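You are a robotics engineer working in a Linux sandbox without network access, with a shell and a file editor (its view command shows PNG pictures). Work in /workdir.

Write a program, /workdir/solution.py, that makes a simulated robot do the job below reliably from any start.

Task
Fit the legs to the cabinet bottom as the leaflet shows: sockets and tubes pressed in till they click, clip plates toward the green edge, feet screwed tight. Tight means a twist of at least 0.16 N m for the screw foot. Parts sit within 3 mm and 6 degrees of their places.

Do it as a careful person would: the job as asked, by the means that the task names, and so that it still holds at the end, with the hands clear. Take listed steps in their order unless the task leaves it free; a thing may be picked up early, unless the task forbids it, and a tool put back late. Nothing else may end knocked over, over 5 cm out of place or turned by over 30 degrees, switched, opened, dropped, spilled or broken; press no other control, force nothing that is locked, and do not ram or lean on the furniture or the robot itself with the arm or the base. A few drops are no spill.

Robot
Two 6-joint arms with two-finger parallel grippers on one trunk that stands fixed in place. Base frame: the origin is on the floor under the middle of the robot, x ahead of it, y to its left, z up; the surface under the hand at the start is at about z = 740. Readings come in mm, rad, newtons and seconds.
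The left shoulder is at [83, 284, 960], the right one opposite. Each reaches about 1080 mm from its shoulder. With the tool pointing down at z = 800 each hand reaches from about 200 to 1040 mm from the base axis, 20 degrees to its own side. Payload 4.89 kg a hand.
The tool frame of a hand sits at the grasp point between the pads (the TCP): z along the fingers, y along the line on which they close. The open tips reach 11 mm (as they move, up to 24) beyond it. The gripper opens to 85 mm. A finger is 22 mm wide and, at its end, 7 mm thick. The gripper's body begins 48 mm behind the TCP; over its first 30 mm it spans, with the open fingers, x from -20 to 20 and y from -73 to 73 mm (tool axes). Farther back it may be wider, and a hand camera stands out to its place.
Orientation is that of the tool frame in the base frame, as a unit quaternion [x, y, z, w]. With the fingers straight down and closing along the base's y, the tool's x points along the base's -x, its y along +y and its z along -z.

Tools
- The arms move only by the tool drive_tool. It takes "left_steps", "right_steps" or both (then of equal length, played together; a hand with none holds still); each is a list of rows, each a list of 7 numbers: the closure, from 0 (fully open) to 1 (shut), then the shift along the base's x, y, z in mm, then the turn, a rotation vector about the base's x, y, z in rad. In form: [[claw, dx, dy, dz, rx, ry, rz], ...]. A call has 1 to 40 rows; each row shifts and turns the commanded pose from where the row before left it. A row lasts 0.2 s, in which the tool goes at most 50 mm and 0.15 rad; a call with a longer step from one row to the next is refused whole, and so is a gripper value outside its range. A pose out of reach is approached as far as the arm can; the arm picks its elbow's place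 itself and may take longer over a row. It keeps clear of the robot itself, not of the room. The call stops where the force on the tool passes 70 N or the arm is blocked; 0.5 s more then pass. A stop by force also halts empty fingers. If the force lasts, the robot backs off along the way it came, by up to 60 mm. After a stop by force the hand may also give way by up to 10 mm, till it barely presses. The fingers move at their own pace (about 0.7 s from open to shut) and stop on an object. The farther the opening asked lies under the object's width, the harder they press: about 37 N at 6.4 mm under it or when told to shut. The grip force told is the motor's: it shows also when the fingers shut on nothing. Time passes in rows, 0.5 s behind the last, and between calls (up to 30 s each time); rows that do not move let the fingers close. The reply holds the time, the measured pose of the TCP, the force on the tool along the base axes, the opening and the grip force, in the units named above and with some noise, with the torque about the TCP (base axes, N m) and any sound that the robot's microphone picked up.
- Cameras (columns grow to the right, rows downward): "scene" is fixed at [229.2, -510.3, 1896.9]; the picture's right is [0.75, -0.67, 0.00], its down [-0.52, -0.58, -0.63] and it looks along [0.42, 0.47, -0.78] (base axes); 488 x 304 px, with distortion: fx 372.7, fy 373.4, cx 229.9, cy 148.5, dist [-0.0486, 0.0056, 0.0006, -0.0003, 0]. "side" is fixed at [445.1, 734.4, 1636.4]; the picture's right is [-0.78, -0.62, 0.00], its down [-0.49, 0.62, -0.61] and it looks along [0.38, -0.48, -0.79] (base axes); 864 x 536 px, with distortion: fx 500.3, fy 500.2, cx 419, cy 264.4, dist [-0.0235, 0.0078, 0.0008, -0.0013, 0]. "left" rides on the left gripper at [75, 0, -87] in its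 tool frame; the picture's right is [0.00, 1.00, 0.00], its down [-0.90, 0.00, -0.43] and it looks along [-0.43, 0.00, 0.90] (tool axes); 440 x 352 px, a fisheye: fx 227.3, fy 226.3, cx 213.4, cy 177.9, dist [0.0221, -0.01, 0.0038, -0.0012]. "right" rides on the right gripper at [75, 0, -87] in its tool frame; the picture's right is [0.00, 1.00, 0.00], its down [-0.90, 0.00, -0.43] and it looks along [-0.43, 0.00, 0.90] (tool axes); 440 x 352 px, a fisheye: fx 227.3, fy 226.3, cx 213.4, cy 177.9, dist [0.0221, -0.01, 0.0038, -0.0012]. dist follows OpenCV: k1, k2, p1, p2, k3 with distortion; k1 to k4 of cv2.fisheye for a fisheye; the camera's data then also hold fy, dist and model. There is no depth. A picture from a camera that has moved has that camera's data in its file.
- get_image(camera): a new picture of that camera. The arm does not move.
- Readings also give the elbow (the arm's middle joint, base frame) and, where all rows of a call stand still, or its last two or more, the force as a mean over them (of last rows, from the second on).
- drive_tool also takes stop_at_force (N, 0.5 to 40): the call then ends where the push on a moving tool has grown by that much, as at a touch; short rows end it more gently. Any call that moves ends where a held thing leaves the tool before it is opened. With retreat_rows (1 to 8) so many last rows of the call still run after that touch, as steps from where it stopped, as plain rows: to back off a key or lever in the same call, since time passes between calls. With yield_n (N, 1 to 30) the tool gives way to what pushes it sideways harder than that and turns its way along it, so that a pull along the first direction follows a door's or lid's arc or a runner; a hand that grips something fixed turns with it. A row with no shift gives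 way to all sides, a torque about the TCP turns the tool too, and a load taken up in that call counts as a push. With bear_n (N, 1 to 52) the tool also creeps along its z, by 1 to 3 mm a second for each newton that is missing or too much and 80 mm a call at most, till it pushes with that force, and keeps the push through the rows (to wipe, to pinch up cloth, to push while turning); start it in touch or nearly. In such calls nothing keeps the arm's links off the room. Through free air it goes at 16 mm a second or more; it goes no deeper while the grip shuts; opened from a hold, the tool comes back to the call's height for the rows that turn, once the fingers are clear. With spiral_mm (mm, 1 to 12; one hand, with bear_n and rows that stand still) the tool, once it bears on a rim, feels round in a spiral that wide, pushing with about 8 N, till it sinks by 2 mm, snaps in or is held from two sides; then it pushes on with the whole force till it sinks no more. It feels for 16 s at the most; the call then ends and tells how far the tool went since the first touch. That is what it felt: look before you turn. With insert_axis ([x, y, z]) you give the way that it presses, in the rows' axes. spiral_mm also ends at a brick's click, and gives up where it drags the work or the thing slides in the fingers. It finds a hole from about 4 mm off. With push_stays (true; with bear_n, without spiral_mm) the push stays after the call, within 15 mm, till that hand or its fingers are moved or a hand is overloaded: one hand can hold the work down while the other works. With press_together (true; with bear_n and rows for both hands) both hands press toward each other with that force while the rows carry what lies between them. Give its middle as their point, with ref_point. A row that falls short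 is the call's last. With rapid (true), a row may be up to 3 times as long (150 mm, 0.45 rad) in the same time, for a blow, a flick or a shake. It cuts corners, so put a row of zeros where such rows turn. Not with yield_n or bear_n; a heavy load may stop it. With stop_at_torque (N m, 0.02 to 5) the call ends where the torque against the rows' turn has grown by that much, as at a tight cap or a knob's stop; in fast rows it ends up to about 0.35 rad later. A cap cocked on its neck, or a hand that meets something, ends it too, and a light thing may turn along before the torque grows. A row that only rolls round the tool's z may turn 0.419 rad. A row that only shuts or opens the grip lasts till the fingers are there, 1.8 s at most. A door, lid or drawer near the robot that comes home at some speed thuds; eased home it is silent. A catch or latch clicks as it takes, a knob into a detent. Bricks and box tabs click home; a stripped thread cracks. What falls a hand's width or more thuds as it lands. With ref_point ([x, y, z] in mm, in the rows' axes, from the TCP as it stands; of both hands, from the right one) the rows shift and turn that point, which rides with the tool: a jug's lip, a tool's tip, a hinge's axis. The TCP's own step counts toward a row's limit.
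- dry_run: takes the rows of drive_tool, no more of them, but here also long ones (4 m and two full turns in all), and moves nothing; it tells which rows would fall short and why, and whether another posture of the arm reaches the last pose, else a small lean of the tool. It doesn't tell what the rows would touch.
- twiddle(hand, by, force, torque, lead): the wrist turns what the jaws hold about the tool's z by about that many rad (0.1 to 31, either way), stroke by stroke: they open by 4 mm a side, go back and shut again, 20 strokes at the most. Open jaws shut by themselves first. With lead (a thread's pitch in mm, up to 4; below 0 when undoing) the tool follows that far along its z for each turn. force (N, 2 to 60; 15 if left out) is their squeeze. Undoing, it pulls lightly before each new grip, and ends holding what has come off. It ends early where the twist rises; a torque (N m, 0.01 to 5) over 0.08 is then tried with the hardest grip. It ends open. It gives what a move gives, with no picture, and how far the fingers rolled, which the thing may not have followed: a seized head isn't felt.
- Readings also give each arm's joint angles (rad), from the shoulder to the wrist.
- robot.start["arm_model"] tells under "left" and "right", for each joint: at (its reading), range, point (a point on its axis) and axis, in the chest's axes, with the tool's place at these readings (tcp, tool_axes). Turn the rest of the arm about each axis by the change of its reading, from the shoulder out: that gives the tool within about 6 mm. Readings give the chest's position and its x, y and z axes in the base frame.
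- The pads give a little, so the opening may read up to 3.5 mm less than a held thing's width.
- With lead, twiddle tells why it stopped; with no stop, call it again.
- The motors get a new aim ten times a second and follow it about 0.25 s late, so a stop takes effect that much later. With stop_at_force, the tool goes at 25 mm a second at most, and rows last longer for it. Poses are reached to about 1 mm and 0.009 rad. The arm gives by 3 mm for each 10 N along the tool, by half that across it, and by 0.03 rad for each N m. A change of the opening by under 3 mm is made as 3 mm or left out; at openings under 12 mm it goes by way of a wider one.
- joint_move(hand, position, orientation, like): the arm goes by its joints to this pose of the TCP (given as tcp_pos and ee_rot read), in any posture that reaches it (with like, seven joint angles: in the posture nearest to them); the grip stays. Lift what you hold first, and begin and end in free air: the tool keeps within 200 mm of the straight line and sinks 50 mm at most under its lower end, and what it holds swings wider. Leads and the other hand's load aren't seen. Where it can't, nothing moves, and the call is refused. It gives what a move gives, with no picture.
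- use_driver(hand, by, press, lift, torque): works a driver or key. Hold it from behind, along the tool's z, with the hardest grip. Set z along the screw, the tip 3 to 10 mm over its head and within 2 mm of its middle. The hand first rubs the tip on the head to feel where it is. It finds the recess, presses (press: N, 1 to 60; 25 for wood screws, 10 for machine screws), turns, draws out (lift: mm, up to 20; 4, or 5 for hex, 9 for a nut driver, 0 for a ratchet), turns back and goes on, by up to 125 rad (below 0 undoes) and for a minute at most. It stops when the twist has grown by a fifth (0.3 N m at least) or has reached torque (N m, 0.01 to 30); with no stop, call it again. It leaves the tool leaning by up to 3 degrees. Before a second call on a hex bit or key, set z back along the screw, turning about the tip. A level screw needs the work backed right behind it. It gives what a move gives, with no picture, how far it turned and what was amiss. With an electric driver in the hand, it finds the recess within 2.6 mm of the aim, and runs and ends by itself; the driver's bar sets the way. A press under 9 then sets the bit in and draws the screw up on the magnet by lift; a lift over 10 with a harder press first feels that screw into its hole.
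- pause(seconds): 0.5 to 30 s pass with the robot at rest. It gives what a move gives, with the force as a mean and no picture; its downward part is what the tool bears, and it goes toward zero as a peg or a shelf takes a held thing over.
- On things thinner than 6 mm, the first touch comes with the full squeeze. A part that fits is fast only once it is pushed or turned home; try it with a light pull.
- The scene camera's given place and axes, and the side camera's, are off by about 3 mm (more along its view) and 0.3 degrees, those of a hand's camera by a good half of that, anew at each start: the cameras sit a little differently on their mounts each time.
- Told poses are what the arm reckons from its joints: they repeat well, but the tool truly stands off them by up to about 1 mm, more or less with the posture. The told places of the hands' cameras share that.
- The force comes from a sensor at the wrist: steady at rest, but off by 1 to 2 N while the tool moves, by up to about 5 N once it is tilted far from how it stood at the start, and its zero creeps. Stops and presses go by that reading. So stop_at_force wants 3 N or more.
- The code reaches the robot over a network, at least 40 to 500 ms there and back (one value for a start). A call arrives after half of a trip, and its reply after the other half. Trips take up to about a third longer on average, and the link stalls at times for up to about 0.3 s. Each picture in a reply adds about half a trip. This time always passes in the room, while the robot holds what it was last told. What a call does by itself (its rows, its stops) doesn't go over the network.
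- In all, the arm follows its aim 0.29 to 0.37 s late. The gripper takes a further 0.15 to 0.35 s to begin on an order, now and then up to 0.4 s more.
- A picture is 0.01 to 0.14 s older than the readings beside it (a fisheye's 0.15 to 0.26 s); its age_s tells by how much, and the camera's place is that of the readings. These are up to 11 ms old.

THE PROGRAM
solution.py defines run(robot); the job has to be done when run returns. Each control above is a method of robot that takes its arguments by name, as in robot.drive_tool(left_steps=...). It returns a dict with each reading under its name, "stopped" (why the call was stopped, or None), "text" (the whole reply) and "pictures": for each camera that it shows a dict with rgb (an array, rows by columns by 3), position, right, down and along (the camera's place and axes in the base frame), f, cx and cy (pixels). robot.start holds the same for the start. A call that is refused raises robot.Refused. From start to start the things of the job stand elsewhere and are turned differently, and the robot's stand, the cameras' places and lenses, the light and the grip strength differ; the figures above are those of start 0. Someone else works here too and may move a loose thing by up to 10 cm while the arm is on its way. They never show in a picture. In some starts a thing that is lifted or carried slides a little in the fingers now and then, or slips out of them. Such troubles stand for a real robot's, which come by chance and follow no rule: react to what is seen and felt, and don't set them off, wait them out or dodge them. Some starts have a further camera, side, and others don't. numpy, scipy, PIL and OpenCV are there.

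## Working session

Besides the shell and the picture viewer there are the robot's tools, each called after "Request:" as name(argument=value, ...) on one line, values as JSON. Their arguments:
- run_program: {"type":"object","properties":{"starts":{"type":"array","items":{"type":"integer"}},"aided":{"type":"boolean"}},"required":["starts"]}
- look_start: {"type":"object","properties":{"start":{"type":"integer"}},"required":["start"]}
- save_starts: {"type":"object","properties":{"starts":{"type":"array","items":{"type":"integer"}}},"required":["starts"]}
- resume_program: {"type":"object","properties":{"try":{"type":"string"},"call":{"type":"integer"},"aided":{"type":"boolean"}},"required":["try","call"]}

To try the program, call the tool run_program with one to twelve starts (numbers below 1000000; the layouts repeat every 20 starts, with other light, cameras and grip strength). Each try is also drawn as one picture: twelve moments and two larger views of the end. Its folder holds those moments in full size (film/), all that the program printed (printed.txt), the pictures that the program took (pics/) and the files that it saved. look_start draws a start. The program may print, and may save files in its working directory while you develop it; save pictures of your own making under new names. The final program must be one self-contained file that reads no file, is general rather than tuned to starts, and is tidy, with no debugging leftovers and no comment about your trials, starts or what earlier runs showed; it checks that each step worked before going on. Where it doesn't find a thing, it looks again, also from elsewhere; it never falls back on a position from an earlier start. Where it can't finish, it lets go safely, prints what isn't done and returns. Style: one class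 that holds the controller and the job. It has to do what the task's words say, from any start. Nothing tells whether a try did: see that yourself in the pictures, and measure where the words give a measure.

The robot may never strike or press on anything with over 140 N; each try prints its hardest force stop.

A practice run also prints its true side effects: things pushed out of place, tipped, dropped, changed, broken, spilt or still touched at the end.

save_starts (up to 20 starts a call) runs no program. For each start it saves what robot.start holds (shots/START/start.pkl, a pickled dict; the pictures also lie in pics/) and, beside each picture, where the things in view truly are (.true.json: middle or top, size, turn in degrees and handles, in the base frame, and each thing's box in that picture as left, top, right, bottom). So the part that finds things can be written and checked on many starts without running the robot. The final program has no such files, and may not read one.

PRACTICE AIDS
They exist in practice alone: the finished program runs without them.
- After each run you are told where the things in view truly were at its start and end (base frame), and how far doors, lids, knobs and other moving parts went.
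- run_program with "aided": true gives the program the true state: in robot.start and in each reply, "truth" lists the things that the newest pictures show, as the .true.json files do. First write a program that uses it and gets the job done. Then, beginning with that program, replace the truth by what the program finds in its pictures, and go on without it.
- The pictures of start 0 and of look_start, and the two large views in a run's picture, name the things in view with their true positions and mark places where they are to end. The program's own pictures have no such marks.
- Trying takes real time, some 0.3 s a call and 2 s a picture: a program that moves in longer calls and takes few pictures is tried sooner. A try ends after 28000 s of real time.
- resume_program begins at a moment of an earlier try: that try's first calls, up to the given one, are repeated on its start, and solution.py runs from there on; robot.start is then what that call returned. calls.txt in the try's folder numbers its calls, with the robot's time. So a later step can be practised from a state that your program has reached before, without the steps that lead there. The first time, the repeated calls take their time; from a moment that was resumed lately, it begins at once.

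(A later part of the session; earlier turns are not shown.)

```bash
cd /workdir && cat src/00_head.py src/05_init.py src/10_geom.py src/50_plan.py
```

```text
"""Fits four legs to a cabinet bottom: sockets, tubes, kickboard clips, feet.

Lengths are in mm, angles in rad, forces in N. A hand pose is [x, y, z, yaw, pitch]: the jaws close along a level
line, yaw turns the hand about the vertical and pitch leans the fingers forward. A part's frame has its origin
under it on its axis, with z along that axis.
"""
from collections import namedtuple
from itertools import product
from types import SimpleNamespace

import cv2
import numpy as np
from scipy.spatial.transform import Rotation

UP = np.array([0.0, 0.0, 1.0])
DEG = np.pi / 180
HANDS = ("left", "right")
TABLE_GUESS = 740.0
FULL_OPENING = 85.0
CAMERA_MOUNT = {"position": (75, 0, -87), "right": (0, 1, 0), "down": (-0.9, 0, -0.43), "along": (-0.43, 0, 0.9)}
WOOD_TINT = (1.0, 0.85, 0.65)
EDGE_BIAS = 0.2
LEAST_GAP = 2.5
TRAVEL_GAP = 14.0
# A way may rise, pull in toward the robot by some share and keep only a share of the hand's pitch.
RISES = (0, 15, 30, 50, 75, 100, 130, 170, 220)
DETOURS = ((0, 1), (0.15, 1), (0, 0), (0.5, 1), (0.3, 0))
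TIP_GAP = 2.0
LEAST_SLACK = 6.0
APPROACH = 70.0
LEAVE = 50.0
LIFT = 25.0
RELEASE = 18.0
HOVER = 18.0
GRASP_PITCHES = np.array([-65, -55, -45, -35, -25, -15, -8, 0, 5, 10, 15, 20, 25, 30, 35, 40, 45, 50, 55, 60, 65]) * DEG
UPRIGHT = 9 * DEG
WALL_ROOM = 18.0
TOUCH = 4.0
SIDE_STIFFNESS = 6.7
PRESSES = (28.0, 52.0)
TRIES = 8
MOST_REGRASPS = 5
MARGINAL = 100.0
MOST_TURNS = 7
THREAD_PITCH = 3.0
TIGHT = 0.26
# Hand poses over the table on the left of the panel, in the panel's frame; mirrored for its right.
SURVEY_POSES = np.array([(-60, 110, 272, 0, 0), (-34, 305, 242, 0, 0), (26, 325, 232, 90 * DEG, 0),
                         (96, 355, 232, 0, 10 * DEG), (26, 345, 232, -90 * DEG, 0)])
SURVEY_SHIFTS = ((0, 0), (-60, 60), (60, 40), (-90, -80))
PARKING = np.array([-365.0, 445.0, 300.0])
LEAFLET_LEAN = 27 * DEG
LEAFLET_HEIGHT = 310.0

# The cabinet bottom in its own frame: origin in the middle of its top face, green edge toward -x.
PANEL_HALF = np.array([133.0, 250.0])
PANEL_THICKNESS = 18.0
GREEN_WIDTH = 6.0
LEG_SPOTS = {"rear left": (83.0, 190.0), "front left": (-81.0, 190.0),
             "rear right": (83.0, -190.0), "front right": (-81.0, -190.0)}
STAGING_SPOTS = [(x, y, 0) for x in (-75, -15) for y in (-75, 0, 75)]
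PEG_PATTERN = np.array([[20.0, 20.0], [-20.0, 20.0], [-20.0, -20.0], [20.0, -20.0]])

# The parts in the leaflet's order, and their heights over the panel's top: where each first meets its leg, how far it
# then sinks without force and where it ends.
ENTRY = {"socket": 0.0, "tube": 30.0, "clip": 130.0, "foot": 130.0}
REST = {"socket": -6.0, "tube": 7.0, "clip": 30.0, "foot": 122.0}
SEAT = {"socket": -10.0, "tube": 6.0, "clip": 30.0, "foot": 110.0}
CLIP_BORE = 17.0
CLIP_TIP = 14 * DEG
CLIP_ASKEW = 3 * DEG

# How much of a part's outline has to lie on edges, and how much of it has to look solid, for it to count as seen.
LEAST_SHARE = {"socket": 0.4, "tube": 0.4, "clip": 0.33, "foot": 0.4}
LEAST_SHARE_CLOSE = {"socket": 0.38, "tube": 0.3, "clip": 0.24, "foot": 0.38}
LEAST_FILL = {"socket": 0.55, "tube": 0.45, "clip": 0.2, "foot": 0.55}

# Poses of loose parts in degrees. Likely ones: kind, headings, tilt, spin. Odd ones: tilts, number of headings, spins.
LIKELY_POSES = (("socket", range(0, 90, 15), 0, 0), ("foot", [0], 0, 0),
                ("tube", [0], 0, 0), ("tube", range(0, 180, 12), 90, 0),
                ("clip", range(0, 360, 15), 0, 0), ("clip", range(0, 180, 15), 90, 180))
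ODD_POSES = {"socket": ((35, 70, 105, 140, 180), 12, (0, 30, 60)), "tube": ((55, 72, 89), 24, [0]),
             "clip": ((25, 60, 90), 10, range(0, 360, 45)), "foot": ((35, 75, 105, 140, 180), 16, [0])}
ODD_WORTH = 0.85
DOUBT = 1.0
SEEDS = 4
THREAD_LENGTH = 38.0

# The pads close along a line on the anchor, where the part has that width. They go past it by the bite, but no farther
# down the part than the room there. Turned by whole steps (degrees) round the part, a grip is as good. The first grip
# of each kind is the one to fit it with; the others only move it about.
Grip = namedtuple("Grip", "anchor line width bite room step", defaults=(99, 180))
GRIPS = {
    "socket": (Grip((0, 0, 29), (0, 1, 0), 41.5, 18, 16, 90), Grip((0, 0, 25), (0, 0, 1), 30, 10),
               Grip((0, 0, 11.5), (0, 1, 0), 56, 12), Grip((0, 0, 11.5), (1, 0, 0), 56, 12)),
    "tube": tuple(Grip((0, 0, height), (0, 1, 0), 33.5, 17, 99, 10) for height in (100, 65, 30)),
    "clip": (Grip((-28, 0, 9), (0, 1, 0), 44, 18), Grip((-21, 0, 15), (1, 0, 0), 18, 5),
             *(Grip((0, 0, 9), line, 40, 14) for line in ((0, 1, 0), (0.42, 0.91, 0), (-0.42, 0.91, 0))),
             *(Grip((-7, y, 9), (1, 0, 0), 47, 10) for y in (-11, 11))),
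    "foot": (Grip((0, 0, 33), (0, 1, 0), 56, 13, 99, 10), Grip((0, 0, 12), (0, 1, 0), 40, 8, 99, 10),
             Grip((0, 0, 20), (0, 0, 1), 40, 10)),
}

# Shapes are unions of rounded boxes: x, y, yaw, half length, half width, corner radius, bottom, top.
SHAPES = {
    "panel": [(0, 0, 0, *PANEL_HALF, 0, -PANEL_THICKNESS, 0)],
    "socket": [(0, 0, 0, 27.9, 27.9, 0, 10, 13), (0, 0, 0, 0, 0, 19.9, 13, 40)]
    + [(x, y, 0, 0, 0, 3, 0, 10) for x, y in PEG_PATTERN],
    "tube": [(0, 0, 0, 0, 0, 16.3, 0, 122.6)],
    "clip": [(-28.1, 0, 0, 2.2, 21.9, 0, 0.4, 17.4), (-22, 0, 0, 5, 8.5, 0, 0.4, 17.4)]
    + [(18.7 * np.cos(a), 18.7 * np.sin(a), a, 1.7, 5.6, 0, 0.4, 17.4) for a in np.arange(52, 309, 32) * DEG],
    "foot": [(0, 0, 0, 0, 0, 27.8, 28, 40), (0, 0, 0, 0, 0, 19.9, 0, 28)],
}
# The clip's ground plan: half of it from the plate round the open ring, then the whole.
CLIP_HALF = [(-30.3, 0), (-30.3, -21.7), (-25.8, -21.7), (-25.8, -8.5)]
CLIP_HALF += [(radius * np.cos(a), radius * np.sin(a)) for radius, ends in ((20.7, (-155.8, -36)), (17.1, (-36, -174)))
              for a in np.linspace(*ends, 12) * DEG]
CLIP_CONTOUR = np.vstack([CLIP_HALF, np.array(CLIP_HALF[:0:-1]) * [1, -1]])


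class LegFitter:
    """Controller and job in one: it sees with the hand cameras, plans with a model of the cell and feels its way."""

    def __init__(self, robot):
        self.robot = robot
        self.reply = robot.start
        self.table = TABLE_GUESS
        self.table_span = self.panel = None
        self.walls, self.stands, self.loose, self.tried = [], [], [], []
        self.surveyed = self.clicked = False
        self.legs = [SimpleNamespace(name=name, spot=np.array(spot), fitted=[], done=[], sure=True)
                     for name, spot in LEG_SPOTS.items()]
        self.steps = [(kind, leg) for kind in SEAT for leg in self.legs if kind != "clip" or leg.spot[0] < 0]
        self.arms = {hand: self.read_arm(hand) for hand in HANDS}
        for hand in HANDS:
            self.take_aim(hand)

    def read_arm(self, hand):
        """An arm's state, with its link lengths taken from the robot's own model."""
        start = self.robot.start
        model, chest = start["arm_model"][hand], np.array(start["chest axes"], float)
        points = np.array([*model["point"], model["tcp"]]) @ chest + start["chest position"]
        axes = np.array(model["axis"]) @ chest
        wrist = points[6] + axes[6] * ((points[5] - points[6]) @ axes[6])
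        normal = axes[1] * np.sign(np.cross(points[4] - points[0], axes[1])[2])
        upper, fore = (np.linalg.norm(np.cross(points[b] - points[a], normal)) for a, b in ((1, 3), (3, 4)))
        return SimpleNamespace(
            base=points[0], upper=upper, fore=fore, offset=(wrist - points[0]) @ normal,
            link=abs((wrist - points[4]) @ axes[5]), length=np.linalg.norm(points[7] - wrist),
            roll_limit=model["range"][6][1], winding=np.sign([axes[0, 2], axes[6] @ (wrist - points[7])]),
            opening=start[hand + "_width"], claw=0.0, held=None, parked=False,
            mount=np.array(CAMERA_MOUNT["position"], float), tint=np.array(WOOD_TINT),
            bias=np.zeros(3), level=None, pictures=0, pose=np.zeros(5), aim=None)

    # ------------------------------------------------------------------ geometry

    @staticmethod
    def about_z(angle):
        c, s = np.cos(angle), np.sin(angle)
        return np.array([[c, -s, 0.0], [s, c, 0.0], [0.0, 0.0, 1.0]])

    @staticmethod
    def wrap(angle, period=2 * np.pi):
        return (angle + period / 2) % period - period / 2

    @staticmethod
    def tool_axes(pose):
        """Rotation matrices of hand poses; their columns are the tool's x, y and z."""
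        cy, sy, cp, sp = np.cos(pose[..., 3]), np.sin(pose[..., 3]), np.cos(pose[..., 4]), np.sin(pose[..., 4])
        rows = [[-cp * cy, -sy, sp * cy], [-cp * sy, cy, sp * sy], [-sp, 0 * sp, -cp]]
        return np.stack([np.stack(row, -1) for row in rows], -2)

    @staticmethod
    def tip_reach(opening):
        """How far the fingertips stand beyond the TCP."""
        return np.sqrt(57.0 ** 2 - (opening / 2 - 6.5) ** 2) - 33.3

    @staticmethod
    def make(kind, pos, rot, shape=None):
        shape = np.array(SHAPES[kind] if shape is None else shape, float)
        return SimpleNamespace(kind=kind, pos=np.array(pos, float), rot=np.array(rot, float), shape=shape)

    def corners(self, box, sides=32):
        """Vertices of one rounded box of a shape."""
        x, y, yaw, half_x, half_y, radius, bottom, top = box
        count = sides if radius else 4
        angle = (np.arange(count) + 0.5) * 2 * np.pi / count
        ring = np.stack([np.cos(angle), np.sin(angle), 0 * angle], 1)
        ring = (np.sign(ring) * [half_x, half_y, 0] + radius * ring) @ self.about_z(yaw).T + [x, y, 0]
        return np.vstack([ring + bottom * UP, ring + top * UP])

    @staticmethod
    def distance(thing, points):
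        """Signed distance from points to a thing."""
        local = (points - thing.pos) @ thing.rot
        nearest = np.inf
        for x, y, yaw, half_x, half_y, radius, bottom, top in thing.shape:
            dx, dy = local[..., 0] - x, local[..., 1] - y
            u = np.abs(dx * np.cos(yaw) + dy * np.sin(yaw)) - half_x
            v = np.abs(dy * np.cos(yaw) - dx * np.sin(yaw)) - half_y
            side = np.hypot(np.maximum(u, 0), np.maximum(v, 0)) + np.minimum(np.maximum(u, v), 0) - radius
            end = np.abs(local[..., 2] - (bottom + top) / 2) - (top - bottom) / 2
            gap = np.hypot(np.maximum(side, 0), np.maximum(end, 0)) + np.minimum(np.maximum(side, end), 0)
            nearest = np.minimum(nearest, gap)
        return nearest

    @staticmethod
    def middle(thing):
        return thing.pos + thing.rot[:, 2] * (thing.shape[:, 6].min() + thing.shape[:, 7].max()) / 2

    def turned(self, thing, turn, shift=0.0):
        """A copy of a thing, turned about its middle by a rotation vector and then shifted."""
        middle, turn = self.middle(thing), Rotation.from_rotvec(turn).as_matrix()
        return self.make(thing.kind, middle + turn @ (thing.pos - middle) + shift, turn @ thing.rot, thing.shape)

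    def flipped(self, thing):
        return self.turned(thing, np.pi * thing.rot[:, 0])

    def hull(self, thing):
        """Points all over a thing's outside."""
        return np.vstack([self.corners(box, 12) for box in thing.shape]) @ thing.rot.T + thing.pos

    def jaws(self, tcp, tool, opening):
        """The gripper as its camera sees it, extruded along the closing line: four boxes of fingertips, then links."""
        gap, tip = opening / 2, self.tip_reach(opening)
        half = [(tip - 19, 6.6, 13.3, 3.7, gap - 0.1, gap + 6.2), (tip - 26.3, 7, 11, 3, gap + 5, gap + 10),
                (tip - 46, 11, 7, 0, gap, gap + 15), (-78, 12, 27, 0, gap + 8, 56 + 0.22 * opening)]
        half += [(z, 19, 5, 0, y - 5, y + 8) for z, y in np.linspace([tip - 54, gap + 4], [-72, 16], 4)]
        half += [(-75, 20, 21, 0, 0, 30)]
        shape = [(0, z, 0, wide, long, radius, *sorted((side * inner, side * outer)))
                 for z, wide, long, radius, inner, outer in half for side in (-1, 1)]
        return self.make("jaws", tcp, tool[:, [0, 2, 1]] * [1, 1, -1], shape)

    # ------------------------------------------------------------------ planning

    def seated(self, kind, leg, height=None):
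        """A part as it sits on a leg, or at another height over the panel on that leg's axis."""
        local = [*leg.spot, SEAT[kind] if height is None else height]
        return self.make(kind, self.panel.pos + self.panel.rot @ local, self.panel.rot)

    def hand_spheres(self, opening):
        """Spheres (x, y, z, radius) that cover the hand, in its tool frame."""
        gap, tip, outer = opening / 2, self.tip_reach(opening), 54 + 0.22 * opening
        quarter = [(7.5, gap + 3.5, tip - 3.5, 3.5), (2.5, gap + 3.5, tip - 3.5, 3.5), (5.5, gap + 5.5, tip - 13, 5.5),
                   (5.5, gap + 5.5, tip - 23, 5.5), (5.5, gap + 6, tip - 33, 6), (7, gap + 8, tip - 45, 9),
                   (12, gap / 2 + 10, -55, 8), (5, (gap + outer) / 2, -52, 11), (5, outer - 10, -56, 11),
                   (5, outer - 14, -80, 13), (8, 9, -60, 12), (6, 24, -70, 15)]
        spheres = [(x * a, y * b, z, radius) for x, y, z, radius in quarter for a in (-1, 1) for b in (-1, 1)]
        return np.array(spheres + [(0, 0, -110, 42), (0, 0, -150, 42), (0, 0, -195, 44), (82, 0, -100, 24),
                                   (54, 0, -104, 20), (-42, -9, -101, 22), (-42, 9, -101, 22)])

    def posture(self, hand, poses):
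        """The reach that is left at these poses (below 0 where they can't be taken) and spheres along the arm."""
        arm, tool = self.arms[hand], self.tool_axes(poses)
        wrist = poses[:, :3] - arm.length * tool[:, :, 2] - arm.base
        radius = np.maximum(np.hypot(wrist[:, 0], wrist[:, 1]), 200)
        azimuth = np.arctan2(wrist[:, 1], wrist[:, 0]) - np.arcsin(arm.offset / radius)
        normal = np.stack([-np.sin(azimuth), np.cos(azimuth), 0 * azimuth], 1)
        link = np.cross(tool[:, :, 2], normal)
        bend = np.maximum(np.linalg.norm(link, axis=1), 1e-6)
        link /= bend[:, None]
        joint = wrist - arm.link * link - arm.offset * normal
        span = np.linalg.norm(joint, axis=1)
        roll = np.arctan2(-(link * tool[:, :, 1]).sum(1), -(link * tool[:, :, 0]).sum(1))
        roll = poses[:, 3] - azimuth + self.wrap(roll - poses[:, 3] + azimuth)
        slack = np.minimum(arm.upper + arm.fore - span, span - 220)
        slack = np.where((np.abs(roll) < arm.roll_limit - 0.12) & (bend > 0.45), slack, -1.0)
        along = (arm.upper ** 2 - arm.fore ** 2 + span ** 2) / (2 * span)
        rise = np.sqrt(np.maximum(arm.upper ** 2 - along ** 2, 0))
        elbow = (along[:, None] * joint + rise[:, None] * np.cross(joint, normal)) / span[:, None]
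        centres = [wrist, wrist - arm.link * link, joint + 0.45 * arm.offset * normal, joint - 0.1 * arm.offset * normal]
        centres += [joint + (elbow - joint) * share for share in (0.2, 0.4, 0.6, 0.8, 1.0)]
        return slack, np.stack(centres, 1) + arm.base, np.array([54, 50, 42, 41, 40, 40, 42, 48, 60])

    @staticmethod
    def above(height):
        """What a height over a level top is worth as a gap: the top's own height is known well."""
        return np.minimum(6 * height, height + 10)

    def clearance(self, hand, poses, opening, held=None, loose=None):
        """The least gap from arm, hand and held part to the cell at each pose, and the reach that is left."""
        poses = np.reshape(poses, (-1, 5))
        slack, centres, radii = self.posture(hand, poses)
        spheres = self.hand_spheres(opening)
        if held is not None:
            points = np.vstack([self.corners(box, 8) for box in held.shape])
            points = np.vstack([points, points * [1, 1, 0.5]]) @ held.rot.T + held.pos
            spheres = np.vstack([spheres, np.column_stack([points, np.ones(len(points))])])
        centres = np.hstack([centres, poses[:, None, :3] + spheres[:, :3] @ self.tool_axes(poses).swapaxes(1, 2)])
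        radii = np.broadcast_to(np.r_[radii, spheres[:, 3]], centres.shape[:2])
        gaps = self.above(centres[..., 2] - radii - self.table)
        if self.panel is not None:
            gaps = np.minimum(gaps, np.maximum(self.distance(self.panel, centres) - radii,
                                               self.above(centres[..., 2] - radii - self.panel.pos[2])))
        for thing in self.walls + self.stands:
            gaps = np.minimum(gaps, self.distance(thing, centres) - radii)
        fitted = [self.seated(kind, leg) for leg in self.legs for kind in leg.fitted]
        for thing in fitted + (self.loose if loose is None else loose):
            near = np.linalg.norm(centres - self.middle(thing), axis=2) - radii < 100
            gaps[near] = np.minimum(gaps[near], self.distance(thing, centres[near]) - radii[near])
        return gaps.min(1), slack

    @staticmethod
    def strain(gap, slack):
        """What it costs to come this close to things and to the end of the arm's reach."""
        cost = np.maximum(14 - gap, 0) ** 2 / 40 + np.maximum(28 - slack, 0) ** 2 / 100
        cost += MARGINAL * ((gap < LEAST_GAP) | (slack < LEAST_SLACK))
        return np.where((gap > 1) & (slack > LEAST_SLACK / 2), cost, np.inf)

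    @staticmethod
    def line(start, end, step, turn=0.125):
        """Poses from the start (left out) to the end, in steps of at most this length and turn."""
        change = end - start
        count = int(np.ceil(max(np.linalg.norm(change[:3]) / step, np.hypot(*change[3:]) / turn, 1e-6)))
        return start + change * np.arange(1, count + 1)[:, None] / count

    def shifted(self, pose, shift=(0, 0, 0), back=0.0):
        """A pose moved by a shift, and back along its own fingers."""
        moved = np.array(pose, float)
        moved[..., :3] += np.asarray(shift) - back * self.tool_axes(moved)[..., 2]
        return moved

    def route(self, hand, goal):
        """Corner poses of the lowest clear way to a goal: up, across and down."""
        arm = self.arms[hand]
        start, (gap, slack) = arm.pose, self.clearance(hand, [arm.pose, goal], arm.opening, arm.held)
        if slack[1] < LEAST_SLACK / 2 or gap[1] < min(gap[0], 1):
            return None
        home = np.r_[arm.base[0] + 560, arm.base[1] * 0.2 if hand == "right" else arm.base[1]]
        for room, (pull, lean), rise in product((TRAVEL_GAP, LEAST_GAP), DETOURS, RISES):
            ends = [np.r_[pose[:2], max(start[2], goal[2]) + rise, pose[3:]] for pose in (start, goal)]
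            inner = [np.r_[pose[:2] + pull * (home - pose[:2]), pose[2:4], lean * pose[4]] for pose in ends]
            for corners in ([ends[0], *inner, ends[1], goal], [*inner, goal])[:2 if pull else 1]:
                stretches = [self.line(a, b, 12) for a, b in zip([start] + corners, corners)]
                needs = [min(room, gap[0] - 1)] + [room] * (len(corners) - 2) + [min(room, gap[1] - 1)]
                gaps, slack = self.clearance(hand, np.vstack(stretches), arm.opening, arm.held)
                if slack[1:].min() > LEAST_SLACK / 2 and np.all(gaps > np.repeat(needs, list(map(len, stretches)))):
                    return corners
        return None

    def grasps(self, part, grip):
        """Hand poses that take a part by a grip; the fingertips stay off what is under them."""
        axis, line, step = part.rot[:, 2], part.rot @ grip.line, grip.step * DEG
        if abs(axis[2]) < np.cos(UPRIGHT) and step < np.pi:
            line, step = np.cross(UP, axis), np.pi
        yaws = self.wrap(np.arctan2(-line[0], line[1]), step) + step * np.arange(-20, 21)
        anchor = part.pos + part.rot @ grip.anchor
        poses = np.array([[*anchor, yaw, pitch] for yaw in yaws[np.abs(yaws) < 3.6] for pitch in GRASP_PITCHES])
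        tools, bite = self.tool_axes(poses), grip.bite
        for way, room in ((UP, anchor[2] - self.floor_under(anchor)), (axis, grip.room)):
            across, _, along = (way @ tools).T
            bite = np.minimum(bite, (room - TIP_GAP - 11 * np.abs(across)) / np.maximum(-along, 1e-3))
        poses[:, :3] += (bite - self.tip_reach(grip.width))[:, None] * tools[:, :, 2]
        return poses[(bite > 1) & (abs(line[2]) < 0.45)]

    def in_hand(self, part, tcp, tool):
        return self.make(part.kind, (part.pos - tcp) @ tool, tool.T @ part.rot)

    def in_room(self, held, tcp, tool):
        return self.make(held.kind, tcp + tool @ held.pos, tool @ held.rot)

    @staticmethod
    def upright_pitch(held):
        return np.arctan2(-held.rot[0, 2], -held.rot[2, 2])

    def holds_at(self, held, target):
        """Hand poses that stand the held part upright at a target, in each turn that is as good as the target's."""
        pitch = self.upright_pitch(held)
        level = self.tool_axes(np.array([0, 0, 0, 0, pitch])) @ held.rot
        step = 2 * np.pi if held.kind == "clip" else GRIPS[held.kind][0].step * DEG
        yaw = np.arctan2(target.rot[1, 0], target.rot[0, 0]) - np.arctan2(level[1, 0], level[0, 0])
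        yaws = self.wrap(yaw, step) + step * np.arange(-20, 21)
        poses = np.array([[*target.pos, yaw, pitch] for yaw in yaws[np.abs(yaws) < 3.6]])
        poses[:, :3] -= self.tool_axes(poses) @ held.pos
        return poses

    def set_downs(self, held, width, loose):
        """Hand poses that rest the held part between the legs, each with a cost for how badly it then stands."""
        if held.kind == "clip" and held.rot[2, 2] > 0:
            held = self.flipped(held)
        spots = np.array(STAGING_SPOTS) @ self.panel.rot.T + self.panel.pos
        room = np.min([self.distance(part, spots + 15 * UP) for part in loose] + [np.full(len(spots), 60.0)], 0)
        pitches = {np.clip(self.upright_pitch(held), -most, most) for most in np.array([65, 55, 45, 35]) * DEG}
        poses, cost = np.split(np.array([[*spot, yaw, pitch, (60 - gap) / 10 + MARGINAL * (gap < 35)]
                                         for spot, gap in zip(spots, room) for pitch in pitches
                                         for yaw in np.arange(-195, 200, 15) * DEG]), [5], 1)
        tools = self.tool_axes(poses)
        tips = [(x, 0, self.tip_reach(width)) for x in (-11, 11)]
        bottom = (tools[:, 2] @ self.hull(held).T).min(1)
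        drop = np.maximum(bottom - (tools[:, 2] @ np.transpose(tips)).min(1) + TIP_GAP, 0)
        poses[:, :2] -= tools[:, :2] @ self.middle(held)
        poses[:, 2] += drop - bottom
        turns = tools @ held.rot
        askew = (1 - turns[:, :, 0] @ self.panel.rot[:, 0]) * (held.kind == "clip")
        tilt = np.arccos(np.clip(turns[:, 2, 2], -1, 1))
        return poses, cost[:, 0] + drop / 4 + 8 * askew + 10 * tilt + 10 * np.tanh(tilt / 0.25) ** 2

    def best_hold(self, hand, held, width, target, loose):
        """The cost and the hand pose of the best way to lower a held part onto a target, or else to set it down."""
        if target is None:
            (poses, cost), rise = self.set_downs(held, width, loose), LIFT
        else:
            poses, rise = self.holds_at(held, target), ENTRY[held.kind] - SEAT[held.kind] + HOVER
            heading = np.arctan2(*(target.pos - self.arms[hand].base)[1::-1]) / 2
            cost = (poses[:, 3] - heading) ** 2 + (poses[:, 4] / 0.35) ** 2
        samples = [self.shifted(poses, height * UP) for height in np.linspace(0, rise, 2 if target is None else 5)]
        cost = cost + self.strain(*self.tightest(hand, samples, width, loose))
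        samples = [poses, self.shifted(poses, back=LEAVE)]
        cost += 0.3 * self.strain(*self.tightest(hand, samples, width + RELEASE, loose))
        return cost.min(), poses[cost.argmin()]

    def tightest(self, hand, samples, opening, loose):
        """The least gap and reach on each of several ways, given as a list of stages with a pose for each way."""
        return np.reshape(self.clearance(hand, samples, opening, None, loose), (2, len(samples), -1)).min(1)

    def ways_to(self, hand, part, grip):
        """The clear ways to take a part by a grip as cost, pose and opening, the cheapest first."""
        poses, ways = self.grasps(part, grip), []
        if not len(poses):
            return ways
        others = [thing for thing in self.loose if thing is not part]
        samples = [self.shifted(poses, back=back) for back in np.linspace(0, APPROACH, 5)]
        cost = 0.4 * poses[:, 3] ** 2 + (poses[:, 4] / 0.5) ** 2 + (poses[:, 4] < 0)
        cost += 3 * sum(np.all(np.abs(poses - pose) < [20, 20, 20, 0.45, 0.2], 1) for pose in self.tried)
        lifted = self.tightest(hand, [self.shifted(poses, LIFT * UP)], grip.width, others)
        closes = self.tightest(hand, [poses], grip.width + 6, [part])[0] > 0
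        for spare, penalty in ((26, 0.0), (13, 1.0)):
            opening = min(grip.width + spare, FULL_OPENING)
            clear = closes & (self.tightest(hand, samples, opening, [part])[0] > 1.5)
            total = cost + penalty + self.strain(*np.minimum(self.tightest(hand, samples, opening, others), lifted))
            ways += [(c, pose, opening) for c, pose in zip(total[clear], poses[clear]) if c < MARGINAL]
        return sorted(ways, key=lambda way: way[0])

    def choose(self, parts, leg, fitting):
        """The cheapest plan to take one of these parts, to fit it on a leg or else to set it down; None if none is."""
        best, least = None, MARGINAL
        for hand, extra in zip(self.hands_for(leg), (0, 12 if fitting else 1)):
            for part in parts:
                others = [thing for thing in self.loose if thing is not part]
                target = self.seated(part.kind, leg) if fitting else None
                far = fitting * (np.linalg.norm(part.pos - self.seated(part.kind, leg).pos) / 200) ** 2
                for grip in GRIPS[part.kind][:1 if fitting else None]:
                    holds = {}
                    for cost, pose, opening in self.ways_to(hand, part, grip):
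                        if cost + extra + far >= least:
                            break
                        held = self.in_hand(part, pose[:3], self.tool_axes(pose))
                        key = tuple(np.round(np.r_[held.rot[:, 2], held.rot[:, 0] * (part.kind == "clip")], 2))
                        if key not in holds:
                            holds[key] = self.best_hold(hand, held, grip.width, target, others)[0]
                        if cost + extra + far + holds[key] < least:
                            least = cost + extra + far + holds[key]
                            best = SimpleNamespace(hand=hand, part=part, grip=grip, pose=pose, opening=opening,
                                                   fitting=fitting)
        self.least = least
        return best

    @staticmethod
    def hands_for(leg):
        return HANDS if leg.spot[1] > 0 else HANDS[::-1]
```

```bash
cd /workdir && cat src/60_move.py src/70_find.py
```

```text
    # ------------------------------------------------------------------ moving

    def reading(self, hand):
        """The measured TCP and tool axes, in the frame that the hand's pictures are told in."""
        return (self.reply[hand + "_tcp_pos"] - self.arms[hand].bias,
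                Rotation.from_quat(self.reply[hand + "_ee_rot"]).as_matrix())

    def take_aim(self, hand):
        """Takes the measured pose for the commanded one, which the next rows start from."""
        arm = self.arms[hand]
        arm.aim = tcp, tool = self.reading(hand)
        wound = arm.winding @ np.take(self.reply[hand + "_joint angles"], [0, 6])
        yaw = wound + self.wrap(np.arctan2(-tool[0, 1], tool[1, 1]) - wound)
        arm.pose = np.r_[tcp, yaw, np.arctan2(-tool[2, 0], -tool[2, 2])]

    def drive(self, hand, poses, still=0, **options):
        """Plays poses as rows of whole tenths of a mm, then rows that stand still; returns whether that was stopped."""
        arm, rows = self.arms[hand], []
        for pose in poses:
            shift, tool = np.round(pose[:3] - arm.aim[0], 1), self.tool_axes(pose)
            rows.append([arm.claw, *shift, *Rotation.from_matrix(tool @ arm.aim[1].T).as_rotvec()])
            arm.aim = arm.aim[0] + shift, tool
        rows += [[arm.claw] + [0.0] * 6] * still
        for first in range(0, len(rows), 40):
            steps = np.array(rows[first:first + 40]).tolist()
            self.reply = self.robot.drive_tool(**{hand + "_steps": steps}, **options)
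            arm.opening = self.reply[hand + "_width"]
            self.clicked |= "snap" in self.reply["text"] or "click" in self.reply["text"]
            short = "out of reach" in self.reply["text"]
            slipped = arm.held is not None and (arm.opening < 6 or "left the tool" in self.reply["text"])
            if self.reply["stopped"] or short or slipped:
                self.take_aim(hand)
                if slipped:
                    kind, arm.held = arm.held.kind, None
                    raise RuntimeError(f"the {kind} slipped out of the {hand} hand")
                if not self.reply["stopped"]:
                    raise RuntimeError(f"the {hand} hand fell short of a pose")
                return True
        if len(poses):
            arm.pose = np.array(poses[-1])
        return False

    def move(self, hand, *corners):
        """Goes through free air along straight lines, with a rest at each corner, and makes sure that it arrived."""
        arm = self.arms[hand]
        for _ in range(3):
            poses, start = [], arm.pose
            for corner in corners:
                if np.abs(corner - start).max() > 1e-6:
                    poses += [*self.line(start, corner, 44), corner, corner]
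                start = corner
            if self.drive(hand, poses + [start]) and "left the tool" not in self.reply["text"]:
                raise RuntimeError(f"the {hand} hand was stopped on its way: {self.reply['stopped']}")
            tcp, tool = self.reading(hand)
            turn = Rotation.from_matrix(tool @ arm.aim[1].T).as_rotvec()
            miss = tcp - arm.aim[0]
            if not self.reply["stopped"]:
                if np.linalg.norm(miss) < 1.6 and np.linalg.norm(turn) < 0.014:
                    arm.aim = arm.aim[0] + 0.3 * miss, Rotation.from_rotvec(0.3 * turn).as_matrix() @ arm.aim[1]
                    return
                self.take_aim(hand)
                corners = corners[-1:]

    def travel(self, hand, *goals):
        """Goes to the first of these poses that there is a clear way to."""
        for goal in goals:
            corners = self.route(hand, goal)
            if corners is not None:
                return self.move(hand, *corners)
        raise RuntimeError(f"the {hand} hand has no clear way")

    def force(self, hand):
        return np.array(self.reply[hand + "_contact_force"], float)

    def feel(self, hand, goal, step, touch=TOUCH):
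        """Goes straight toward a pose in steps of this length; returns whether a touch ended that."""
        arm = self.arms[hand]
        start, way = arm.pose, goal - arm.pose
        touched = self.drive(hand, self.line(start, goal, step, 0.03), 2, stop_at_force=touch)
        if touched and "row's line" in self.reply["text"]:
            arm.pose = start + way * np.clip((arm.pose - start)[:3] @ way[:3] / max(way[:3] @ way[:3], 1e-6), 0, 1)
            arm.aim = arm.pose[:3], self.tool_axes(arm.pose)
        return touched

    def lower(self, hand, drop, step, touch=TOUCH):
        """Goes down by this shift, giving way to what pushes sideways; returns whether it came to bear on something."""
        arm, idle = self.arms[hand], self.force(hand)
        goal, stalls = self.shifted(arm.pose, drop), 0
        while stalls < 2:
            height = arm.pose[2]
            if not self.feel(hand, goal, step, touch):
                return False
            push = (self.force(hand) - idle) * [1, 1, 0]
            if np.linalg.norm(push) < 1.2:
                break
            give = push / max(SIDE_STIFFNESS, np.linalg.norm(push))
            goal = self.shifted(goal, give)
            self.drive(hand, [self.shifted(arm.pose, give)], 2)
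            stalls += height - arm.pose[2] < 0.8
        return True

    def bear_down(self, hand, force, **options):
        """Presses straight down with this force."""
        self.drive(hand, [], 10, bear_n=force, insert_axis=[0, 0, -1], **options)
        self.take_aim(hand)

    def snap_in(self, hand):
        """Presses down, ever harder, till there is a click."""
        for force in PRESSES:
            if not self.clicked:
                self.bear_down(hand, force)

    def set_opening(self, hand, opening):
        self.arms[hand].claw = float(np.clip(1 - opening / FULL_OPENING, 0, 1))
        self.drive(hand, [], 3)

    def release(self, hand):
        """Opens the jaws a little and draws them back along the fingers."""
        arm = self.arms[hand]
        arm.held = None
        self.set_opening(hand, arm.opening + RELEASE)
        self.move(hand, self.shifted(arm.pose, back=LEAVE))

    def park(self, hand):
        """Takes a hand up and back from the table, to its own side."""
        arm = self.arms[hand]
        if not arm.parked:
            self.travel(hand, np.r_[self.panel.pos + PARKING * [1, 1 if hand == "left" else -1, 1], 0, 0])
            arm.parked = True

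    def use(self, hand):
        """Makes room for one hand to work."""
        self.park(HANDS[hand == "left"])
        self.arms[hand].parked = False

    def look(self, hand):
        """A new picture of a hand's camera. Its place also tells the steady error of the hand's readings."""
        arm = self.arms[hand]
        view = self.make_view(hand, self.robot.get_image(camera=hand)["pictures"][hand])
        arm.pictures += 1
        change = (self.reading(hand)[0] - view.tcp) * max(1 / arm.pictures, 0.2)
        arm.bias, arm.aim = arm.bias + change, (arm.aim[0] - change, arm.aim[1])
        return view

    def look_from(self, hand, pose):
        """A picture from a pose, or from as near to it as there is a way."""
        inward = (self.panel.pos - (120, 0, 0) - pose[:3]) * [1, 1, 0]
        self.travel(hand, *(self.shifted(pose, pull * inward + rise * UP)
                            for pull in (0, 0.1, 0.2, 0.35, 0.5) for rise in (0, 60)), self.arms[hand].pose)
        return self.look(hand)


    # ------------------------------------------------------------------ finding the work

    def first_look(self):
        """Finds the panel and the table from high in front of the robot."""
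        views = []
        for x, y in ((700, 0), (620, 120), (780, 60), (560, -20)):
            for hand, side in zip(HANDS, (1, -1)):
                start, goal = self.arms[hand].pose, np.array([x, y + side * 180, self.table + 310, 0, 0])
                self.set_opening(hand, FULL_OPENING)
                self.move(hand, np.r_[start[0], goal[1:]], goal)
                views.append(self.look(hand))
            if self.find_panel(views):
                self.map_room(views)
                return
        raise RuntimeError("the cabinet bottom isn't in sight")

    def survey(self, shift=(0, 0)):
        """Looks over the table from many sides and finds the panel and the loose parts anew."""
        first = not self.surveyed
        views = []
        for hand, side in zip(HANDS, (1, -1)):
            self.use(hand)
            self.set_opening(hand, FULL_OPENING)
            yaw = np.arctan2(self.panel.rot[1, 0], self.panel.rot[0, 0])
            own = [self.look_from(hand, np.r_[self.panel.pos + self.panel.rot @ pose[:3], pose[3] + yaw, pose[4]])
                   for pose in (SURVEY_POSES + [*shift, 0, 0, 0]) * [1, side, 1, side, 1]]
            if first:
                self.calibrate(hand, own)
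                own = [self.make_view(hand, view.picture) for view in own]
            views += own
        self.place_panel(views, first)
        if first:
            self.table = self.panel.pos[2] - PANEL_THICKNESS
            self.map_room(views)
        self.loose = self.find_parts(views)
        self.surveyed = True

    def place_panel(self, views, first):
        """Finds the panel by its green edge, then exactly by its free holes and by the legs that it has."""
        before = self.panel
        if not self.find_panel(views[::len(SURVEY_POSES)]) or (
                not first and np.abs(self.corners(before.shape[0]) @ (self.panel.rot - before.rot).T
                                     + self.panel.pos - before.pos).max() < 7):
            self.panel = before
        spots = [leg.spot for leg in self.legs if not leg.fitted]
        if spots and self.match_holes(views, spots, (8, 8, 4 if first else 0.01, 0.02), (14, 8, 4, 3)) > 12:
            return
        pairs = []
        for leg in self.legs:
            if leg.fitted:
                stack = self.stack(leg)
                before = stack.pos.copy()
                if self.fit(stack, self.near_views(stack, views), 6 * np.eye(6)[:2], (12, 8, 5, 3, 2)) > 0.35:
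                    pairs.append((before, stack.pos))
        if pairs:
            old, new = np.array(pairs).swapaxes(0, 1)
            lever = old - old.mean(0)
            turn = self.about_z(np.cross(lever, new - old)[:, 2].sum() / ((lever ** 2).sum() + 100))
            self.panel.pos, self.panel.rot = new.mean(0) + turn @ (self.panel.pos - old.mean(0)), turn @ self.panel.rot

    def stack(self, leg):
        """What is fitted on a leg as one thing, without the pegs that the panel hides."""
        boxes = np.vstack([SHAPES[kind] + np.r_[np.zeros(6), SEAT[kind], SEAT[kind]] for kind in leg.fitted])
        return self.make("leg", self.panel.pos + self.panel.rot @ [*leg.spot, 0], self.panel.rot, boxes[boxes[:, 7] > 0])

    def stacks(self):
        return [self.stack(leg) for leg in self.legs if leg.fitted]

    def without(self, view, things):
        """A view in which these things, and what they hide, aren't seen."""
        seen = view.seen.copy()
        for thing in things:
            if np.all((self.corners(thing.shape[0], 4) @ thing.rot.T + thing.pos - view.origin) @ view.axes[:, 2] > 10):
                seen &= ~self.paint(view, thing, 3)
        return SimpleNamespace(**{**vars(view), "seen": seen})

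    def others(self, *left_out):
        """The loose parts and the legs, but for these."""
        return ([part for part in self.loose if all(part is not thing for thing in left_out)]
                + [self.stack(leg) for leg in self.legs if leg.fitted and all(leg is not thing for thing in left_out)])

    def check_loose(self, view):
        """Makes sure that the loose parts near a camera are still where they were found."""
        for part in self.loose:
            way = self.middle(part) - view.origin
            if np.linalg.norm(way) > 330 or way @ view.axes[:, 2] < 60:
                continue
            mask = self.paint(view, part, 0)
            shown = mask & view.seen
            if shown.sum() > max(0.5 * mask.sum(), 60) and view.solid[shown].mean() < LEAST_FILL[part.kind]:
                if self.fit(self.turned(part, 0 * UP), [view], self.play(part, 2, 0.05)) < LEAST_SHARE_CLOSE[part.kind]:
                    raise RuntimeError(f"a {part.kind} isn't where it was")

    def find_in_hand(self, hand, view):
        """Measures how the held part lies between the pads. It may have slid along its axis or turned about that; a
        swing is believed only where the picture leaves no doubt. A tube's picture can't tell it from a shift."""
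        arm = self.arms[hand]
        view, expected = self.without(view, self.others()), self.in_room(arm.held, view.tcp, view.tool)
        x, y, _ = view.tool.T
        axis, tube = expected.rot[:, 2], expected.kind == "tube"
        slide, swing = np.r_[3 * axis, 0, 0, 0], np.r_[np.cross(y, self.middle(expected) - view.tcp), y]
        freedom = [slide, (0.004 if tube else 0.05) * swing, np.r_[np.cross(y, axis) * (0.2 if tube else 3), 0, 0, 0],
                   np.r_[0.3 * y, 0, 0, 0], np.r_[0, 0, 0, 0.003 * x],
                   np.r_[0, 0, 0, axis * (0.15 if expected.kind == "socket" else 0.005)]]
        best, best_score = None, 0.25
        for sunk, swung in product((0, 7, 14, 21, -7), (0, 0.07, -0.07, 0.14, -0.14, 0.25, -0.25)):
            part = self.turned(expected, swung * y, swung * swing[:3] - sunk * axis)
            share = self.fit(part, [view], freedom, (10, 6, 4, 3, 2, 2))
            score = share - DOUBT * np.linalg.norm(np.cross(part.rot[:, 2], axis))
            if score > best_score + 0.02:
                best, best_score = part, score
        self.note("in hand", hand, best_score, expected, best)
        if best is None:
            raise RuntimeError(f"the {expected.kind} isn't seen between the pads")
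        arm.held = self.in_hand(best, view.tcp, view.tool)
        return best

    def find_leg(self, hand, leg, views):
        """Measures a leg, or its holes, and corrects the panel's place by that; returns the way that the leg leans,
        or None where the views don't show enough of it."""
        arm, before = self.arms[hand], self.turned(self.panel, 0 * UP)
        self.panel.pos[2] = arm.level or self.panel.pos[2]
        if not leg.fitted:
            count = self.match_holes(views, [leg.spot], (5, 5, 1, 0.006), (15, 5, 2.5))
            self.note("holes", count, self.panel.pos - before.pos)
            if count < 3:
                self.panel = before
                return None
            arm.level = self.panel.pos[2]
            return UP
        stack = self.stack(leg)
        foot, lean = stack.pos.copy(), 0.008 * ("tube" in leg.fitted)
        freedom = [(3, 0, 0, 0, 0, 0), (0, 3, 0, 0, 0, 0), (0, 0, 0.3, 0, 0, 0)]
        freedom += [np.r_[np.cross(turn, self.middle(stack) - foot), turn] for turn in lean * np.eye(3)[:2]]
        share = self.fit(stack, [self.without(view, self.others(leg)) for view in views], freedom, (12, 8, 5, 3, 2, 2))
        self.note("leg", leg, share, foot, stack)
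        if share < 0.35:
            return None
        self.panel.pos[:2] += (stack.pos - foot)[:2]
        return stack.rot[:, 2]

    def find_on_leg(self, hand, kind, leg):
        """Takes a picture and finds a part on a leg in it, at whatever height; the panel's place is corrected by that.
        A part that was in doubt and isn't there no longer counts as fitted."""
        view = self.without(self.look(hand), self.others(leg))
        if kind == "clip":
            self.find_leg(hand, leg, [view])
            heights = np.arange(SEAT[kind], REST["foot"] - 20 if "foot" in leg.fitted else ENTRY[kind], 10)
            turns, freedom = np.array([0, 14, -14, 28, -28]) * DEG, np.diag([0.5, 0.5, 2, 0, 0, 0.12])
        else:
            heights, turns, freedom = np.arange(SEAT[kind], REST[kind] + 1, 4), [0], np.diag([2, 2, 2, 0, 0, 0.05])
        best, best_share = None, LEAST_SHARE_CLOSE[kind]
        for turn, height in product(turns, heights):
            part = self.seated(kind, leg, height)
            part.rot, part.shape = self.about_z(turn) @ part.rot, part.shape[part.shape[:, 7] + SEAT[kind] > 0]
            share = self.fit(part, [view], freedom[[0, 1, 2, 5]], (8, 5, 3, 2, 2))
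            if share > best_share:
                best, best_share = part, share + 0.03
        self.note("check", leg, kind, best_share, best)
        doubted, leg.sure = not leg.sure, best is not None
        if best is None:
            if doubted and leg.fitted[-1] == kind and kind not in leg.done:
                leg.fitted.pop()
            raise RuntimeError(f"no {kind} is seen on the {leg.name} leg")
        if kind != "clip":
            self.panel.pos[:2] += (best.pos - self.seated(kind, leg).pos)[:2]
        return best
```

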